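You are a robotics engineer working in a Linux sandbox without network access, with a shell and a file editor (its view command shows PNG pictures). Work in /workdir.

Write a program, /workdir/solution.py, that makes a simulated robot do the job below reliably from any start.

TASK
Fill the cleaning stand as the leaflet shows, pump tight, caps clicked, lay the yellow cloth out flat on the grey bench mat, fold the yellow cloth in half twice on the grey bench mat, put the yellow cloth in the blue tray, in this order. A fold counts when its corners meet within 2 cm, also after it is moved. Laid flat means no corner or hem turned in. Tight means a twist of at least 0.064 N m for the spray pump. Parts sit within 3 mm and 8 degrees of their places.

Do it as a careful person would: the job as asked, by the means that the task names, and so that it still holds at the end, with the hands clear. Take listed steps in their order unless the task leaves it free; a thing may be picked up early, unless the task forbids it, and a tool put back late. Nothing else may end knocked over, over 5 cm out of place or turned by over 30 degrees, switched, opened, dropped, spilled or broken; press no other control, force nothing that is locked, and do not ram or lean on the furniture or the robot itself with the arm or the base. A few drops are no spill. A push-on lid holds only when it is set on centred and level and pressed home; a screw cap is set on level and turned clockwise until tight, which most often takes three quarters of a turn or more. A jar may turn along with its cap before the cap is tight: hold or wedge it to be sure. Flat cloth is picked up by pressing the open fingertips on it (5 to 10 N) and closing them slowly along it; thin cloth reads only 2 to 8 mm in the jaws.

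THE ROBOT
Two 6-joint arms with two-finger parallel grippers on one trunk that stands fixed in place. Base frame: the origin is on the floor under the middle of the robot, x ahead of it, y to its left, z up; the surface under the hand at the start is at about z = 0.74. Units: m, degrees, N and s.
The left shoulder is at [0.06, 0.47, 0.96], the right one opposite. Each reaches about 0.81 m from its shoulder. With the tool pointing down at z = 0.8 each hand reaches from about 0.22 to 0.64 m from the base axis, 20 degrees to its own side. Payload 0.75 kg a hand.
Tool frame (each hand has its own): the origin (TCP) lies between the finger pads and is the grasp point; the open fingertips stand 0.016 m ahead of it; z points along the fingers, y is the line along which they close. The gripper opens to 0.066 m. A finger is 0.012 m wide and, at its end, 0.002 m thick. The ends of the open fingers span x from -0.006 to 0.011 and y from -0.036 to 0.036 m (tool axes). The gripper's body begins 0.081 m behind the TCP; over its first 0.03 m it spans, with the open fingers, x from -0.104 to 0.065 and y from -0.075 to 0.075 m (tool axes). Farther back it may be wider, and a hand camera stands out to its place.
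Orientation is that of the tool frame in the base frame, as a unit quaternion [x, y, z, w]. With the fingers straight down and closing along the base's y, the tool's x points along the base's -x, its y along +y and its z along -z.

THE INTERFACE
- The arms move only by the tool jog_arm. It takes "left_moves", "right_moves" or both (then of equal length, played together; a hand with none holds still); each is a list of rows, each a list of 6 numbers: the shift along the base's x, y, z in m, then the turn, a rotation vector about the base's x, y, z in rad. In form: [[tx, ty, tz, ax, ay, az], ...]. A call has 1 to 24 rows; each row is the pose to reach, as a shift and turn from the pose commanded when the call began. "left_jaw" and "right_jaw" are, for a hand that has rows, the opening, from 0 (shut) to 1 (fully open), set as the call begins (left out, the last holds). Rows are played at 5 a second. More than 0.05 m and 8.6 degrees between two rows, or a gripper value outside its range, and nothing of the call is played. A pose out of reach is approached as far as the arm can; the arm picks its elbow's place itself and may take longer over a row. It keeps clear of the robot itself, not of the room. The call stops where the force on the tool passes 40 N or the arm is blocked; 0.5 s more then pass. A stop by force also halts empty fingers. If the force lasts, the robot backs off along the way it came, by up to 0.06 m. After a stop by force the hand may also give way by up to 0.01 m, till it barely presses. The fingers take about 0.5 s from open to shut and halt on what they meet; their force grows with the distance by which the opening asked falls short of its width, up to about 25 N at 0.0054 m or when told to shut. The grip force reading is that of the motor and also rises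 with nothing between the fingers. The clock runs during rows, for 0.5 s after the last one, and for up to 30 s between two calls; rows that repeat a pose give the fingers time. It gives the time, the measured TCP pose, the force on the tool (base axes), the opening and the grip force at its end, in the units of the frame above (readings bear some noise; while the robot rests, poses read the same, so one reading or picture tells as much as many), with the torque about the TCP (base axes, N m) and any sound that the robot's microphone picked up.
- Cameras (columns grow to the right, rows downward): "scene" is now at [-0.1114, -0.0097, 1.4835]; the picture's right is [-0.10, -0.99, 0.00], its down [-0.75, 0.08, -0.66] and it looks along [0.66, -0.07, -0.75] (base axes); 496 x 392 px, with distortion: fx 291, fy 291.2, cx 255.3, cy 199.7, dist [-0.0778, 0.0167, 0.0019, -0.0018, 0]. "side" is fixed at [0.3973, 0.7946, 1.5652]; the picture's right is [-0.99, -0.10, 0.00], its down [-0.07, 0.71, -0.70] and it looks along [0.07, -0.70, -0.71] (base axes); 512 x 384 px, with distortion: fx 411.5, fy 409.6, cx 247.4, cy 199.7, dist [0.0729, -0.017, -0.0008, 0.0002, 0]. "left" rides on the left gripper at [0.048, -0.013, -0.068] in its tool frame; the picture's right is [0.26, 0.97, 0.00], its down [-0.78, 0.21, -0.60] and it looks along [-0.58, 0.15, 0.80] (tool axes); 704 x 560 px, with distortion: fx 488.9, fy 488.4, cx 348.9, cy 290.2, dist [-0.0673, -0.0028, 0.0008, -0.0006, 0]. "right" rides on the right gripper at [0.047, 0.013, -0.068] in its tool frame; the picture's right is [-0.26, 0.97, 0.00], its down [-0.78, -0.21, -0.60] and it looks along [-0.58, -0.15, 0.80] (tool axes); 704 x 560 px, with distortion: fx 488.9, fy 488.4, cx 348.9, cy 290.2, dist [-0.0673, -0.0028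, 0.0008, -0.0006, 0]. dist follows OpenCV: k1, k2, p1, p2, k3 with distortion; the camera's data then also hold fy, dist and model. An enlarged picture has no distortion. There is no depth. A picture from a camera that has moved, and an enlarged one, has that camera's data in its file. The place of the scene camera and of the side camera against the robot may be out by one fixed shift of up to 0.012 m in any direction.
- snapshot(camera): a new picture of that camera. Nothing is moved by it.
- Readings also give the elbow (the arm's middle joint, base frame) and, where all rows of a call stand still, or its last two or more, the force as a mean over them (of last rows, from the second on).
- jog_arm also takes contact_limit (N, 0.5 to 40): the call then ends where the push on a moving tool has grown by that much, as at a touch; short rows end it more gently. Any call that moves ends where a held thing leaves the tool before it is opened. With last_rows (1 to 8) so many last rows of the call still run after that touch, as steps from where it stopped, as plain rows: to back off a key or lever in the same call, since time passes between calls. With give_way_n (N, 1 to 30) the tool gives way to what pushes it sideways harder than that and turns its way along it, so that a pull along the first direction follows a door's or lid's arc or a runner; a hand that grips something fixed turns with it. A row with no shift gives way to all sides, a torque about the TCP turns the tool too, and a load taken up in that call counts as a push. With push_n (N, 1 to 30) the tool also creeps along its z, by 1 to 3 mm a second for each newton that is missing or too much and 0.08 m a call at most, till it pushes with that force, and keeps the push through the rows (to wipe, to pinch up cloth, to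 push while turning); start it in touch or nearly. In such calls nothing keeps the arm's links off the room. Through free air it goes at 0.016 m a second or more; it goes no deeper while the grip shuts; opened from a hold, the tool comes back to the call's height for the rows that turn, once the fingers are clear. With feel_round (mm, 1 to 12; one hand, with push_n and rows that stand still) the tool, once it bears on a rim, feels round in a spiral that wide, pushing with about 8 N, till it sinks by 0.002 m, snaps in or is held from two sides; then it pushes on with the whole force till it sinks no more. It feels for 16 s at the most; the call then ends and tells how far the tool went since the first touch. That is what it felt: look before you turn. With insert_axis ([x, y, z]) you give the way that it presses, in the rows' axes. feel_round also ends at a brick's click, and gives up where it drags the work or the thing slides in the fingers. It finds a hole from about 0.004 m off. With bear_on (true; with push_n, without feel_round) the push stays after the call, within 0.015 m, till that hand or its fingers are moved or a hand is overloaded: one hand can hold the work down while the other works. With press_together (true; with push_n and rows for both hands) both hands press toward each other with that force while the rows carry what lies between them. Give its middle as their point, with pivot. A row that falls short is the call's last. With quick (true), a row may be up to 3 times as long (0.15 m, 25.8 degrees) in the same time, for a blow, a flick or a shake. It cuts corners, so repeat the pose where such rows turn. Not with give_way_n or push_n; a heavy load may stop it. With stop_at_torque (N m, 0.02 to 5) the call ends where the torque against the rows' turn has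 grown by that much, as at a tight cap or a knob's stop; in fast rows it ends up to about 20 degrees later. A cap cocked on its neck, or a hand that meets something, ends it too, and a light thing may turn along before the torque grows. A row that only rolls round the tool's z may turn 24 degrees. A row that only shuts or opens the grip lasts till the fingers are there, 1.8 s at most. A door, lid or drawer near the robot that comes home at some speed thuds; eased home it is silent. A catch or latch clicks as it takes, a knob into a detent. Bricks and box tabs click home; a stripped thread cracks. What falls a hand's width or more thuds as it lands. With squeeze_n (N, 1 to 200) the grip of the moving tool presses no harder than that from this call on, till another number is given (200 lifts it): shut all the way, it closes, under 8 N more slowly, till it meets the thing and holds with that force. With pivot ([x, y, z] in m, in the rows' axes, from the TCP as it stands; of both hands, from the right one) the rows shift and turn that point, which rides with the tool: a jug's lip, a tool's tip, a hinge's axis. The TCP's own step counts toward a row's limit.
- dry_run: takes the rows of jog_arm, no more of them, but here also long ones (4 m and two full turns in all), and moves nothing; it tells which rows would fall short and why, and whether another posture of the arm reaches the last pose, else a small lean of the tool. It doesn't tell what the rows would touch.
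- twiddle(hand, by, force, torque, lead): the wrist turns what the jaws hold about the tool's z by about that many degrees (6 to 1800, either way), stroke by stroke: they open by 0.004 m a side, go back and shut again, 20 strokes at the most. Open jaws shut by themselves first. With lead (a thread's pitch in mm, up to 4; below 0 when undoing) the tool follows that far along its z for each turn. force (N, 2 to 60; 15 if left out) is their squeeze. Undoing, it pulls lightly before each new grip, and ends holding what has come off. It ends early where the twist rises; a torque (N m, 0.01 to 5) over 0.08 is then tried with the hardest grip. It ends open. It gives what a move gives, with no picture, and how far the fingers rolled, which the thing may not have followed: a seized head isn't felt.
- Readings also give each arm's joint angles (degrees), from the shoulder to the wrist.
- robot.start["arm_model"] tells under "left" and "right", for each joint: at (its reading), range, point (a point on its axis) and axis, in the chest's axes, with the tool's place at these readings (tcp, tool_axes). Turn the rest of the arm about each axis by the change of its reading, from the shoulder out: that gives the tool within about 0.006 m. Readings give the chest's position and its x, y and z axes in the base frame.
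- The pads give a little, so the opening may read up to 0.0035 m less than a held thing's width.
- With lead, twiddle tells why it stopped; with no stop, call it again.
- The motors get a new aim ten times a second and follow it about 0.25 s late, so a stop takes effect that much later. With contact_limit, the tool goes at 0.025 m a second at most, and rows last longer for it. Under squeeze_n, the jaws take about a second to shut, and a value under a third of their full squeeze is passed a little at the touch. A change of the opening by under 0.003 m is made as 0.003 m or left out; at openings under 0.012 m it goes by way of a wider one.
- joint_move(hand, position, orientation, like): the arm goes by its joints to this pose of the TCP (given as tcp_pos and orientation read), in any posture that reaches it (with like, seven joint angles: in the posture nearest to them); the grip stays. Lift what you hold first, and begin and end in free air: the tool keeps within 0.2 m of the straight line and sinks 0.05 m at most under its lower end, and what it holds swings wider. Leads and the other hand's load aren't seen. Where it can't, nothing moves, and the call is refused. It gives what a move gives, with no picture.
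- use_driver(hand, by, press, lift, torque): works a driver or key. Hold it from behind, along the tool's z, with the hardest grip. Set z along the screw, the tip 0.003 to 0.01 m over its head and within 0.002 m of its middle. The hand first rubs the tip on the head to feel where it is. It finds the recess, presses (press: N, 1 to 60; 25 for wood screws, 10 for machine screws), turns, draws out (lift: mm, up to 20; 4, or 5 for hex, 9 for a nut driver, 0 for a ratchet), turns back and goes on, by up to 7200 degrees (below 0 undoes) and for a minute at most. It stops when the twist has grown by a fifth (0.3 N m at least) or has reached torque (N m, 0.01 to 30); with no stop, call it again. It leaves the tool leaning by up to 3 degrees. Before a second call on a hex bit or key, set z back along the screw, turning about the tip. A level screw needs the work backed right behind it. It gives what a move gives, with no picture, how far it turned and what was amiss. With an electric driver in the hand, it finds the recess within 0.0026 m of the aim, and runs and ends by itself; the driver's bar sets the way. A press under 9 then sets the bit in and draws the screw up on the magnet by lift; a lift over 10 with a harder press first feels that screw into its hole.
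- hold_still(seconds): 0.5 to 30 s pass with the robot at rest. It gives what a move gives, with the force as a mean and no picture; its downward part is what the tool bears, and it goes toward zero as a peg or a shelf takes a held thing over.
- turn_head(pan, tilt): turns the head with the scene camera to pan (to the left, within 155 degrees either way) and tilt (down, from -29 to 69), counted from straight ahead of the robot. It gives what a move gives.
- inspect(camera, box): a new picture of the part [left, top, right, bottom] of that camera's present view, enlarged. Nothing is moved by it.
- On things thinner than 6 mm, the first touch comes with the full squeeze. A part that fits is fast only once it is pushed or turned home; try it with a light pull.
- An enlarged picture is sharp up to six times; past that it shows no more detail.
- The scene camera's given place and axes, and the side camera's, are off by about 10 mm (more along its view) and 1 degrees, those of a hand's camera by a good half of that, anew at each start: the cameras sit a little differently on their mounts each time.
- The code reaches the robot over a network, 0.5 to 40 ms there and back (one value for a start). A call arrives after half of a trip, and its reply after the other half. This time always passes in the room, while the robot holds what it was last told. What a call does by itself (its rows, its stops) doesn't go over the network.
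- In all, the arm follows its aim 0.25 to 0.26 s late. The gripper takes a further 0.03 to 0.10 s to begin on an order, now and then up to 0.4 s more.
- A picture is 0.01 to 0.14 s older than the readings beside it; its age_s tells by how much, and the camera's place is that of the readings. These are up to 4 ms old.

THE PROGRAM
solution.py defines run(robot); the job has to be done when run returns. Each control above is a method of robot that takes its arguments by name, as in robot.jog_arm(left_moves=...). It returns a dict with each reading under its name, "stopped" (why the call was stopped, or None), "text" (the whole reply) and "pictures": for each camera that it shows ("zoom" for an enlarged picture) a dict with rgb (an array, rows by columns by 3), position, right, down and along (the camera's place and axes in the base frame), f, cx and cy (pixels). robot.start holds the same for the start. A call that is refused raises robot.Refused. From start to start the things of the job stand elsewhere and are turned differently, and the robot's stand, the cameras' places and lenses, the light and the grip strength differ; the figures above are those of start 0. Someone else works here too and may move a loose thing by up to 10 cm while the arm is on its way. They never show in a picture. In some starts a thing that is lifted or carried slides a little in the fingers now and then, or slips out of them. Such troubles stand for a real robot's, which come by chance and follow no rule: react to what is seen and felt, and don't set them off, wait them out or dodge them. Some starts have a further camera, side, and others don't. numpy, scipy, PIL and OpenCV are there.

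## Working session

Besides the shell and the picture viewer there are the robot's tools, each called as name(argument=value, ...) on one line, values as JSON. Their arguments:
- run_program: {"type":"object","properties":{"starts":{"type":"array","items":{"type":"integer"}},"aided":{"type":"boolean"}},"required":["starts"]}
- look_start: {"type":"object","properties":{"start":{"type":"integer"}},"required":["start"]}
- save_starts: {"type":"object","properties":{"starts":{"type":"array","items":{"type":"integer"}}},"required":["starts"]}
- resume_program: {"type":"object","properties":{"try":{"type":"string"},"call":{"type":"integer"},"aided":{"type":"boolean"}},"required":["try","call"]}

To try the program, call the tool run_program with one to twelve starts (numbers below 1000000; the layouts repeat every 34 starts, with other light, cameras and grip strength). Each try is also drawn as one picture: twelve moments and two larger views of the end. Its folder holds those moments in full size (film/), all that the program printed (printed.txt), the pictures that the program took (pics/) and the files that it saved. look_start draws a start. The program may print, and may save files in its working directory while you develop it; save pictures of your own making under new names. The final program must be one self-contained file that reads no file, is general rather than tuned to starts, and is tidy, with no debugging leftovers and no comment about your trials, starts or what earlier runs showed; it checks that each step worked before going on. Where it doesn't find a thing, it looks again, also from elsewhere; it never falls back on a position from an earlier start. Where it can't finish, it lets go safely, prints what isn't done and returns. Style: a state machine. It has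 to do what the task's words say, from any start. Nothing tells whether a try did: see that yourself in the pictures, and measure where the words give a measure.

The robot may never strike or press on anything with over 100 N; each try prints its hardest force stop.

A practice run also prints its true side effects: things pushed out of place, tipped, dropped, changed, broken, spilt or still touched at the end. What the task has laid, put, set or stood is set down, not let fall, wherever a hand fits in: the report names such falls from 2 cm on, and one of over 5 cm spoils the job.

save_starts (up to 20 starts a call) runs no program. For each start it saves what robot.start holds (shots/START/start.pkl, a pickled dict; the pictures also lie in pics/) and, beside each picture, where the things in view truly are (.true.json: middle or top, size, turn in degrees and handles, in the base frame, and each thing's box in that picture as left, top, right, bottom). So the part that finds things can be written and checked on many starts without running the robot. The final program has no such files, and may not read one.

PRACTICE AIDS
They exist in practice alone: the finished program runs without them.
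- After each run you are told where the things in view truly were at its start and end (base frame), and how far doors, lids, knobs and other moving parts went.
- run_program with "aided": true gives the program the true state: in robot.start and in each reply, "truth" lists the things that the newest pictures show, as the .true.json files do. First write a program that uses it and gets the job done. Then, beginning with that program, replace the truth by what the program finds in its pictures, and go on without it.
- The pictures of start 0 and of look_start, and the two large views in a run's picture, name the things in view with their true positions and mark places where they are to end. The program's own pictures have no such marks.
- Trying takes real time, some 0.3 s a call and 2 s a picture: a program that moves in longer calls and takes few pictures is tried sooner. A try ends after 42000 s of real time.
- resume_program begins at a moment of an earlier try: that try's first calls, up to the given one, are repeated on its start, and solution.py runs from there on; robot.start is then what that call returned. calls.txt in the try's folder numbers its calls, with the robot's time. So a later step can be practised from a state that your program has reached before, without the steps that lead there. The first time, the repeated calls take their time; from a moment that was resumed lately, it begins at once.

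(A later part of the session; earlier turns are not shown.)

```bash
cd /workdir; cat parts/p30_calib.py | sed -n 1,170p; cat parts/p31_fingers.py
```

```text
# ---------------------------------------------------------------- calibration

class Calibration:
    """The joints' zero errors and the errors of the cameras' mounts.

    They are found by bundle adjustment from features that the pictures share, together with
    the outline of each hand's own fingers.
    """

    ARM_SPREAD = np.r_[np.array([2, 0.7, 0.7, 4, 3, 3]) * DEG, [5 * MM] * 3, [0.7 * DEG] * 3]
    SPREAD = np.r_[ARM_SPREAD, ARM_SPREAD, [15 * MM] * 3, [1.2 * DEG] * 3]
    SHOT_SPREAD = np.repeat([0.25 * MM, 0.05 * DEG], 3)
    START = {"left": 0, "right": 12, "scene": 24}

    def __init__(self):
        self.values = np.zeros(30)
        self.landmarks = np.zeros((0, 3))

    def offsets(self, hand):
        return self.values[self.START[hand]:][:6]

    def mount(self, hand, values=None):
        values = self.values if values is None else values
        return CAMERA_MOUNT[hand].nudged(values[self.START[hand] + 6:][:6])

    def camera_pose(self, camera, basis, values=None):
        """The true pose of a camera; basis is the arm's joint reading or the scene camera's given pose."""
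        values = self.values if values is None else values
        own = values[self.START[camera]:][:6]
        if camera == "scene":
            return basis.nudged(own)
        return forward(camera, basis + own) * self.mount(camera, values)

    def solve(self, shots):
        """Fit everything to these views; returns how many features bear each of them out."""
        fingers = {hand: FingerOutline([view for view in shots if view.camera == hand]) for hand in HANDS}
        for hand in HANDS:
            self.fit_mount(hand, fingers[hand])
        for view in shots:
            view.pose = self.camera_pose(view.camera, view.basis)
            if view.camera in HANDS:
                view.hidden = fingers[view.camera].hidden
        shot_of, point_of, seen, points = feature_tracks(shots)
        if len(points) < 40:
            return np.zeros(len(shots), int)
        slack = np.zeros((len(shots), 6))
        sharpness = np.array([min(view.focal[0], 700.0) for view in shots])[shot_of, None] / 0.4
        for tolerance in np.r_[np.geomspace(40, 1.2, 14), [1.2] * 4]:
            poses, slopes = self.linearise(shots, slack)
            axes = np.array([pose.R for pose in poses])[shot_of]
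            local = np.einsum("nji,nj->ni", axes, points[point_of] - np.array([p.p for p in poses])[shot_of])
            local[:, 2] = np.maximum(local[:, 2], 0.05)
            miss = (local[:, :2] / local[:, 2:] - seen) * sharpness
            weight = 1 / np.sqrt(1 + (miss ** 2).sum(1, keepdims=True) / tolerance ** 2)
            lens = np.zeros((len(local), 2, 3))
            lens[:, 0, 0] = lens[:, 1, 1] = 1 / local[:, 2]
            lens[:, :, 2] = -local[:, :2] / local[:, 2:] ** 2
            lens *= (sharpness * weight)[:, :, None]
            by_pose = np.concatenate([-lens, np.cross(lens, local[:, None, :])], 2)
            step, point_step = self.schur_step(by_pose @ slopes[shot_of], lens @ axes.transpose(0, 2, 1),
                                               miss * weight, point_of, slack, fingers)
            self.values += step[:30]
            slack += step[30:].reshape(-1, 6)
            points += point_step
        good = length(miss) < 2.5
        self.landmarks = points[np.bincount(point_of, good) >= 3]
        for view, own in zip(shots, slack):
            view.pose = self.camera_pose(view.camera, view.basis).nudged(own)
        return np.bincount(shot_of[good], minlength=len(shots))

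    def linearise(self, shots, slack):
        """Each shot's pose and its slopes, in its own axes, against all unknowns."""
        poses, slopes = [], np.zeros((len(shots), 6, 30 + slack.size))
        for k, view in enumerate(shots):
            camera, basis = view.camera, view.basis
            pose = self.camera_pose(camera, basis)
            for i in self.START[camera] + np.arange(6 if camera == "scene" else 12):
                moved = pose.inverse() * self.camera_pose(camera, basis, self.values + 1e-4 * np.eye(30)[i])
                slopes[k, :, i] = np.r_[moved.p, rotvec_of(moved.R)] / 1e-4
            slopes[k, :, 30 + 6 * k:36 + 6 * k] = np.eye(6)
            poses.append(pose.nudged(slack[k]))
        return poses, slopes

    def schur_step(self, by_unknown, by_point, miss, point_of, slack, fingers):
        count, size = point_of.max() + 1, by_unknown.shape[2]
        point_point, point_unknown, point_miss = np.zeros((count, 3, 3)), np.zeros((count, 3, size)), np.zeros((count, 3))
        np.add.at(point_point, point_of, by_point.transpose(0, 2, 1) @ by_point)
        np.add.at(point_unknown, point_of, by_point.transpose(0, 2, 1) @ by_unknown)
        np.add.at(point_miss, point_of, np.einsum("nij,ni->nj", by_point, miss))
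        point_inverse = np.linalg.inv(point_point + 100 * np.eye(3))
        reduced = point_inverse @ point_unknown
        flat = by_unknown.reshape(-1, size)
        prior = np.r_[self.SPREAD, np.tile(self.SHOT_SPREAD, len(slack))] ** -2.0
        normal = flat.T @ flat - point_unknown.reshape(-1, size).T @ reduced.reshape(-1, size) + np.diag(prior)
        slope = flat.T @ miss.ravel() - reduced.reshape(-1, size).T @ point_miss.ravel()
        slope += prior * np.r_[self.values, slack.ravel()]
        for hand in HANDS:
            own = self.START[hand] + 6 + np.arange(6)
            here = fingers[hand].misses(self.mount(hand))
            rows = np.array([fingers[hand].misses(self.mount(hand, self.values + 1e-5 * np.eye(30)[i])) - here
                             for i in own]).T / 1e-5
            normal[np.ix_(own, own)] += rows.T @ rows
            slope[own] += rows.T @ here
        step = -np.linalg.solve(normal, slope)
        return step, -np.einsum("nij,nj->ni", point_inverse, point_miss) - reduced @ step

    def fit_mount(self, hand, fingers):
        own = self.START[hand] + 6 + np.arange(6)
        fit = least_squares(lambda x: np.r_[fingers.misses(CAMERA_MOUNT[hand].nudged(x)), x / self.SPREAD[own]],
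                            np.zeros(6), x_scale=self.SPREAD[own])
        self.values[own] = fit.x


def feature_tracks(views):
    """Features seen in several views: the view, the point and the ray of each sighting, and the points."""
    sift, matcher = cv2.SIFT_create(900, contrastThreshold=0.02), cv2.BFMatcher()
    found = []
    for view in views:
        free = (~view.hidden).astype(np.uint8)
        keys, descriptors = sift.detectAndCompute(view.rgb, cv2.erode(free, np.ones((13, 13), np.uint8)))
        found.append((view.undistort(np.array([k.pt for k in keys]).reshape(-1, 2) - 0.25), descriptors))
    parent = {}

    def root(node):
        while parent.setdefault(node, node) != node:
            node = parent[node]
        return node

    for i, j in itertools.combinations(range(len(views)), 2):
        if min(len(found[i][0]), len(found[j][0])) < 20 or length(views[i].pose.p - views[j].pose.p) < 0.02:
            continue
        pairs = np.array([(a.queryIdx, a.trainIdx) for a, b in matcher.knnMatch(found[i][1], found[j][1], k=2)
                          if a.distance < 0.7 * b.distance])
        if len(pairs) < 14:
            continue
        _, agree = cv2.findEssentialMat(found[i][0][pairs[:, 0]], found[j][0][pairs[:, 1]], np.eye(3),
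                                        cv2.RANSAC, 0.999, 0.0016)
        if agree is not None and agree.sum() >= 12:
            for a, b in pairs[agree[:, 0] > 0]:
                parent[root((i, a))] = root((j, b))
    tracks = {}
    for node in parent:
        tracks.setdefault(root(node), []).append(node)
    sightings, points = [], []
    for track in tracks.values():
        if len(track) < 3 or len({i for i, _ in track}) < len(track):
            continue
        rays = unit([views[i].pose.R @ np.r_[found[i][0][k], 1] for i, k in track])
        origins = np.array([views[i].pose.p for i, _ in track])
        point, firmness = nearest_to_rays(origins, rays)
        off = length(unit(point - origins) - rays).max()
        if firmness > 0.002 and off < 0.12 and TABLE - 0.08 < point[2] < TABLE + 0.4:
            sightings += [(i, len(points), *found[i][0][k]) for i, k in track]
            points.append(point)
    table = np.array(sightings).reshape(-1, 4)
    return table[:, 0].astype(int), table[:, 1].astype(int), table[:, 2:], np.array(points)


def nearest_to_rays(origins, rays):
    """The point nearest to all rays, and how firmly their spread of directions fixes it."""
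    off_ray = np.eye(3) - rays[:, :, None] * rays[:, None, :]
    total = off_ray.sum(0)
    point = np.linalg.solve(total + 1e-9 * np.eye(3), np.einsum("nij,nj->i", off_ray, origins))
    return point, np.linalg.eigvalsh(total)[0] / len(rays)


FINGER_EDGES = np.array([[[7.89, 37.42, 15], [13.02, 48.09, -10]],
                         [[9, 33.18, 16.35], [-1.5, 33.04, 16.12]],
                         [[-2.35, 33.33, 15], [-11.32, 35.82, -10]]]) * MM


class FingerOutline:
    """The straight edges of a hand's open fingers, from the part of its pictures that stays dark."""

    def __init__(self, views):
        view = views[0]
        bright = cv2.GaussianBlur(np.max([v.rgb.mean(2) for v in views], 0).astype(np.float32), (0, 0), 0.8)
        dark = bright < 0.55 * np.median(bright[:view.size[1] // 5])
        count, labels, stats, _ = cv2.connectedComponentsWithStats(dark.astype(np.uint8))
        largest = 1 + np.argsort(-stats[1:, cv2.CC_STAT_AREA])[:2]
        self.hidden = np.isin(labels, largest)
        self.rays = []
        for label in sorted(largest, key=lambda k: stats[k, cv2.CC_STAT_LEFT]):
            outline = max(cv2.findContours((labels == label).astype(np.uint8), cv2.RETR_EXTERNAL,
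                                           cv2.CHAIN_APPROX_NONE)[0], key=len)[:, 0]
            self.rays.append(self.edges_of(view, bright, outline))

    @staticmethod
    def edges_of(view, bright, outline):
        """Two rays on each of the outer edge, the tip's edge and the inner edge of one finger."""
        top = outline[outline[:, 1].argmin()]
        near = np.roll(outline, len(outline) // 2 - outline[:, 1].argmin(), 0)
        near = near[(length(near - top) < 170) & (near[:, 0] > 3) & (near[:, 0] < view.size[0] - 4)]
        near = near[np.abs(np.arange(len(near)) - length(near - top).argmin()) < 170].astype(float)
        inward = 1 if top[0] < view.size[0] / 2 else -1
        if (near[-1, 0] - near[0, 0]) * inward < 0:
            near = near[::-1]
        first = length(near - top).argmin()
        chord = unit(near[-1] - near[first])
        second = first + np.abs((near[first:] - near[first]) @ [chord[1], -chord[0]]).argmax()
        rays = []
        for part in (near[:first - 7], near[first + 6:second - 4], near[second + 6:]):
            if len(part) < 12:
                return None
            along = unit(part[-1] - part[0])
            normal = np.array([along[1], -along[0]])
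            steps = np.arange(-5, 5.1, 0.5)
            profile = sample(bright, part[:, None] + steps[:, None] * normal)
            share = (profile - profile[:, :1]) / (profile[:, -1:] - profile[:, :1] + 1e-3)
            edge = view.undistort(part + normal * (5.25 - 0.5 * np.clip(share, 0, 1).sum(1))[:, None])
            vx, vy, x, y = cv2.fitLine((edge * 500).astype(np.float32), cv2.DIST_HUBER, 0.3, 0.01, 0.001)[:, 0]
            direction, middle = np.array([vx, vy]), np.array([x, y]) / 500
            rays.append([np.r_[middle + direction * (direction @ (end - middle)), 1] for end in edge[[0, -1]]])
        return np.array(rays)

    def misses(self, mount):
        """How far, in standard errors, the seen edges lie off the fingers' true edges."""
        misses = []
        for rays in self.rays:
            if rays is None:
                continue
            side = np.sign((mount.R @ rays[1, 0])[1] * 0.1 + mount.p[1])
            edges = mount.local(FINGER_EDGES * [1, side, 1])
            planes = unit(np.cross(edges[:, 0], edges[:, 1]))
            misses += list(np.einsum("eij,ej->ei", rays, planes).ravel() / 0.001)
        return np.array(misses)
```

```bash
cd /workdir/dev; cat t_plan.py; cat tab.py build.py; python3 - <<'E'
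from dv import *
import glob
np.set_printoptions(precision=3,suppress=True,linewidth=200)
seen=set()
for d in sorted(glob.glob('../runs/0[01]*/state')):
    s=int(d.split('start')[1].split('/')[0])%34
    if s in seen: continue
    seen.add(s); b=restored(sorted(glob.glob(d+'/*'))[0]); L=b.things['leaflet']; t=b.things['tray']
    foot=L.pose.world(np.array([[-0.141,-0.21,0.004],[-0.141,0.21,0.004]]))
    print(s,'tray',t.pose.p[:2],round(bearing(t.pose.R[:,0])/DEG),'mat',b.mat_point(0,0)[:2],'leaf',foot.ravel(),'stand',b.things['stand'].pose.p[:2],'block',b.things['block'].pose.p[:2] if 'block' in b.things else None)
E
```

```text
"""plan the whole stand phase on all layouts, from the true places"""
from dv import *
from tab import truth
import time,sys
np.set_printoptions(precision=0,suppress=True,linewidth=200)
def layout(s):
    T=truth(s); b=Bench(None)
    tr=np.array(T['blue tray']['centre']) if 'blue tray' in T else np.array(T['grey bench mat']['top'])-[0.15,0.31,0]; tr[2]=TABLE
    b.things['stand']=Thing(FIXTURES['stand'][0],Pose(tr+[0.097,0.577,0],rot_z(-np.pi/2))); b.things['tray']=Thing(FIXTURES['tray'][0],Pose(tr,np.eye(3)))
    L=T.get('leaflet',dict(centre=tr+[0.28,0.5,0],yaw=-90)); yaw=(L['yaw']+90)*DEG; R=rot_z(yaw)@rot_y(-70*DEG)
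    b.things['leaflet']=Thing(LEAFLET,Pose(at_height(L['centre'],0.8725)-0.048*heading(yaw),R))
    B=T['drilled block']; b.things['block']=Thing(FIXTURES['block'][0],Pose(at_height(B['centre'],TABLE),rot_z(B['yaw']*DEG)))
    b.things['post']=Thing(POST,Pose(at_height(2*np.array(B['centre'])-T['dust brush']['centre'],TABLE),np.eye(3)))
    for n,P in PARTS.items():
        t=T[n]
        if n=='spray pump':
            p=Pose([0,0,TABLE],rot_z(t['yaw']*DEG))*P.rests[0].pose; p=p.shifted((t['centre']-p.world(UP*0.044))*[1,1,0])
        else: p=Pose(at_height(t['centre'],t['foot_top_z'][0]),np.eye(3))
        b.things[n]=Thing(P.shape,p)
    d=CELLS-tr; b.mat=(d[...,0]>-0.187)&(d[...,1]>-0.13)&(d[...,1]<0.755)
    m=np.zeros(b.mat.shape,np.uint8); C=np.array(T['yellow cloth']['corners']+T['yellow cloth']['own_corners'])
    cv2.fillConvexPoly(m,cv2.convexHull(np.rint((C[:,:2]-CELLS[0,0,:2])/CELL)[:,::-1].astype(np.int32)),1)
    b.heap=np.minimum(0.006*m+ndimage.distance_transform_edt(m)*CELL,0.055); return b,tr
if __name__=='__main__':
  for s in (map(int,sys.argv[1:]) if len(sys.argv)>1 else range(34)):
    b,tr=layout(s); F=Fitter(b); out='%2d %.2f '%(s,tr[1]); t0=time.time(); cur=dict(PARKED)
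    for name in MOUNTS:
        out+='| '
        for k in range(3):
            try: t,d=F.plan(name)
            except Trouble as e: out+='FAIL '; d=True; break
            out+='%s%d/%d:%d '%(t.hand[0].upper(),round(angle_between(t.pick.tool.R[:,2],-UP)/DEG),round(angle_between(t.place.tool.R[:,2],-UP)/DEG),t.cost)
            try:
                F.planner.route(t.hand,cur[t.hand],t.pick.tool*HOVER,t.grip.opening(t.pick.gap))
                F.planner.route(t.hand,t.pick.tool.shifted(UP*0.03),t.place.tool.shifted(UP*(0.025+entry_of(name)*d)),t.grip.width,t.grip)
            except Trouble as e: out+='NOROUTE '
            cur=dict(PARKED); cur[t.hand]=t.place.tool*HOVER
            b.things[name].pose=t.place.tool*t.grip.held
            if d: break
        b.things[name].pose=seat_of(name,b.things[MOUNTS[name][0]])
    print(out,'%.0fs'%(time.time()-t0),flush=True)
import json,glob,pickle
def truth(s):
    T={}
    for f in sorted(glob.glob(f'/workdir/shots/{s}/pics/*.true.json')):
        for t in json.load(open(f))['things']:
            T.setdefault(t['name'],t)
    return T
if __name__=='__main__':
  names=set()
  for s in range(36):
    T=truth(s); names|=set(T)
    def c(n):
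        if n not in T: return '    --      '
        p=T[n].get('centre',T[n].get('top')); return '%.2f,%5.2f'%(p[0],p[1])
    print(s,' | '.join(c(n) for n in ['spray bottle','swab tube','dust blower','dust brush','spray pump','blue cap','green cap','yellow cloth','blue tray','grey bench mat']),T['blue tray']['yaw'],T['blue tray']['foot_top_z'][0],T['drilled block']['yaw'],T['spray pump']['yaw'] if 'spray pump' in T else None,T['yellow cloth']['lies_open'])
  print(names)
import glob,sys
def source(): return ''.join(open(f).read() for f in sorted(glob.glob('/workdir/parts/p*.py'))).rstrip()+'\n'
def load():
    import types
    m=types.ModuleType('sol'); sys.modules['sol']=m
    open('/workdir/out/sol_src.py','w').write(source())
    exec(compile(source(),'/workdir/out/sol_src.py','exec'),m.__dict__); return m
0 tray [ 0.502 -0.329] 0 mat [0.316 0.428] leaf [0.647 0.035 0.74  0.727 0.448 0.74 ] stand [0.6   0.249] block [0.366 0.344]
1 tray [ 0.45  -0.282] 0 mat [0.268 0.476] leaf [ 0.649 -0.039  0.74   0.657  0.381  0.74 ] stand [0.552 0.298] block [0.32  0.292]
13 tray [ 0.443 -0.379] 1 mat [0.26  0.376] leaf [ 0.657 -0.107  0.74   0.716  0.309  0.74 ] stand [0.541 0.196] block [0.295 0.268]
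15 tray [ 0.442 -0.381] 0 mat [0.26  0.372] leaf [ 0.64  -0.095  0.74   0.64   0.325  0.74 ] stand [0.544 0.194] block [0.31  0.159]
17 tray [ 0.442 -0.381] 0 mat [0.26  0.388] leaf [ 0.571 -0.037  0.74   0.651  0.375  0.74 ] stand [0.541 0.198] block [0.318 0.225]
18 tray [ 0.386 -0.443] -1 mat [0.216 0.324] leaf [ 0.601 -0.098  0.74   0.565  0.321  0.74 ] stand [0.494 0.141] block [0.312 0.155]
2 tray [ 0.441 -0.434] 0 mat [0.26  0.324] leaf [ 0.674 -0.134  0.74   0.579  0.275  0.74 ] stand [0.545 0.141] block [0.435 0.079]
7 tray [ 0.44  -0.434] 0 mat [0.256 0.328] leaf [ 0.736 -0.146  0.74   0.6    0.251  0.74 ] stand [0.542 0.145] block [0.301 0.135]
9 tray [ 0.439 -0.386] 0 mat [0.26  0.372] leaf [ 0.628 -0.157  0.74   0.665  0.261  0.74 ] stand [0.546 0.19 ] block [0.307 0.209]
10 tray [ 0.448 -0.478] 0 mat [0.264 0.276] leaf [ 0.659 -0.289  0.74   0.659  0.131  0.74 ] stand [0.547 0.097] block [0.314 0.177]
11 tray [ 0.447 -0.484] 0 mat [0.264 0.276] leaf [ 0.694 -0.233  0.74   0.614  0.179  0.74 ] stand [0.549 0.093] block [0.344 0.106]
19 tray [ 0.442 -0.382] 0 mat [0.264 0.38 ] leaf [ 0.701 -0.184  0.74   0.665  0.234  0.74 ] stand [0.547 0.193] block [0.298 0.238]
25 tray [ 0.437 -0.532] 0 mat [0.256 0.228] leaf [ 0.7   -0.272  0.74   0.656  0.145  0.74 ] stand [0.541 0.045] block [0.308 0.104]
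29 tray [ 0.448 -0.478] 1 mat [0.26  0.288] leaf [ 0.737 -0.32   0.74   0.678  0.096  0.74 ] stand [0.543 0.101] block [0.394 0.236]
3 tray [ 0.44  -0.379] 0 mat [0.26  0.384] leaf [ 0.627 -0.061  0.74   0.649  0.359  0.74 ] stand [0.541 0.196] block [0.308 0.236]
33 tray [ 0.441 -0.283] 0 mat [0.26  0.476] leaf [ 0.635 -0.066  0.74   0.744  0.34   0.74 ] stand [0.544 0.294] block [0.316 0.341]
5 tray [ 0.443 -0.332] 0 mat [0.26  0.424] leaf [0.563 0.007 0.74  0.636 0.42  0.74 ] stand [0.544 0.244] block [0.389 0.321]
8 tray [ 0.399 -0.429] -1 mat [0.22  0.328] leaf [ 0.593 -0.132  0.74   0.666  0.282  0.74 ] stand [0.496 0.147] block [0.29  0.268]
22 tray [ 0.452 -0.478] 1 mat [0.264 0.276] leaf [ 0.594 -0.171  0.74   0.737  0.224  0.74 ] stand [0.546 0.098] block [0.328 0.101]
```

```bash
cd /workdir; python3 - <<'E'
import re
p='parts/p75_stand.py'; s=open(p).read()
i=s.index('    def twist(self, tools')
s=s[:i]+'''    def twist(self, tools, wedge):
        """Turn the held pump through these poses, pushing it aside so that the bottle jams in its hole.

        Returns how far it turned, and whether the twist stopped the hand twice running.
        """
        arm = self.arm
        side = np.cross(unit(at_height(tools[0].p - SHOULDER[self.hand], 0)), UP)
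        brace = arm.poised(side - UP) + arm.pushing(side * wedge) - inverse(self.hand, tools[0])
        aims = [inverse(self.hand, tool.shifted(side * BOTTLE_PLAY)) + brace for tool in tools]
        row, stops = 0, 0
        while row < len(aims) - 1 and stops < 2:
            self.cell.play({self.hand: [aims[row]] * 2})
            note("  braced", row, tools[row].offset_to(arm.pose)[:3] * 1e3, arm.force, arm.width)
            stopped = self.cell.play({self.hand: aims[row + 1:]}, stop_at_torque=TIGHT_TWIST)
            before, row = row, max(row + 1, np.argmin([abs(aim[5] - arm.q[5]) for aim in aims])) if stopped else len(aims) - 1
            stops = 1 + stops * (row - before < 8) if stopped else 0
            note("  twisted", row, stops, tools[row].offset_to(arm.pose)[:3] * 1e3, arm.force, arm.width)
            probe("twist")
            if arm.width < 0.015:
                raise Trouble("the pump has slipped out of the fingers")
        self.glide((tools[row].shifted(UP * (arm.pose.p[2] - tools[row].p[2])), 0.01))
        return row, stops == 2

    def tighten(self, wedge):
        """Screw the pump on, stroke by stroke, till the twist rises; returns whether it did."""
        self.use("left")
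        grip, tools = self.screwing_stroke()
        first = self.hover_over(grip, tools[0], 0.014)
        tools = [tool.shifted(first.p - tools[0].p) for tool in tools]
        turned = 0
        while True:
            self.reach_round(grip, tools[0])
            self.close_on(grip, 20)
            row, tight = self.twist(tools, wedge)
            turned += row * STROKE_STEP
            if tight or turned > TURN_BETWEEN_LOOKS:
                self.let_go(grip.opening(0.014))
                return tight
            self.cell.grip({self.hand: grip.opening(0.014)})
            self.cell.follow({self.hand: [tool.toward(tool * HOVER, 0.2) for tool in tools[row::-1]]})
            tools = [tool.shifted(-UP * THREAD_LEAD * row * STROKE_STEP) for tool in tools]

    def screwed_down(self):
        """How far the pump has gone down the bottle's neck."""
        seat = seat_of("spray pump", self.bench.things["spray bottle"])
        self.check_mount("spray pump", seat)
        return seat.p[2] - self.bench.things["spray pump"].pose.p[2]
'''
s=s.replace("THREAD_LEAD, THREAD_TRAVEL, STROKE_STEP = 0.002, 0.007, 8 * DEG","THREAD_LEAD, THREAD_TRAVEL = 0.002 / (360 * DEG), 0.0045\nSTROKE_STEP, TURN_BETWEEN_LOOKS = 8 * DEG, 400 * DEG\nTIGHT_TWIST, BOTTLE_PLAY = 0.15, 0.006")
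open(p,'w').write(s)

p='parts/p40_arm.py'; s=open(p).read()
s=s.replace('''    def pushing(self, force):''','''    def poised(self, way):
        """The joint aims at which the arm rests where it is, just short of pushing that way."""
        sag, band = self.give(self.q)
        return self.q - sag + 0.7 * band * np.tanh(20 * way @ jacobian(self.hand, self.q)[:3])

    def pushing(self, force):''')
open(p,'w').write(s)

p='parts/p00_base.py'; s=open(p).read()
s=s.replace('''    print(*words)
''','''    print(*words)


def probe(*words):
    pass
''')
open(p,'w').write(s)

p='parts/p65_bench.py'; s=open(p).read()
s=s.replace("if colour > 0.2 and edges > 0.33:","if colour > 0.2 and edges > 0.33 or name == \"tray\" and colour > 0.4:")
open(p,'w').write(s)
E
python3 - <<'E'
import sys; sys.path.insert(0,'/workdir/dev')
from tab import truth
T=truth(8); print(T['yellow cloth']); print(T['blue tray']); print(T.get('grey bench mat')); print(T.get('leaflet'))
E
```

```text
{'name': 'yellow cloth', 'centre': [0.477, -0.208, 0.758], 'corners': [[0.59, -0.309, 0.753], [0.464, -0.083, 0.755], [0.354, -0.204, 0.743], [0.446, -0.318, 0.744]], 'top_z': 0.793, 'own_corners': [[0.453, -0.117, 0.743], [0.508, -0.197, 0.743], [0.59, -0.309, 0.753], [0.354, -0.204, 0.743]], 'lies_open': 0.35, 'box': [-24, 83, 0, 135]}
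{'name': 'blue tray', 'centre': [0.395, -0.432, 0.751], 'size': [0.21, 0.21, 0.022], 'yaw': -90.0, 'tilt': 0, 'foot_top_z': [0.74, 0.762]}
{'name': 'grey bench mat', 'top': [0.545, -0.12, 0.74], 'size': [0.88, 0.68], 'yaw': -90.0}
None
```

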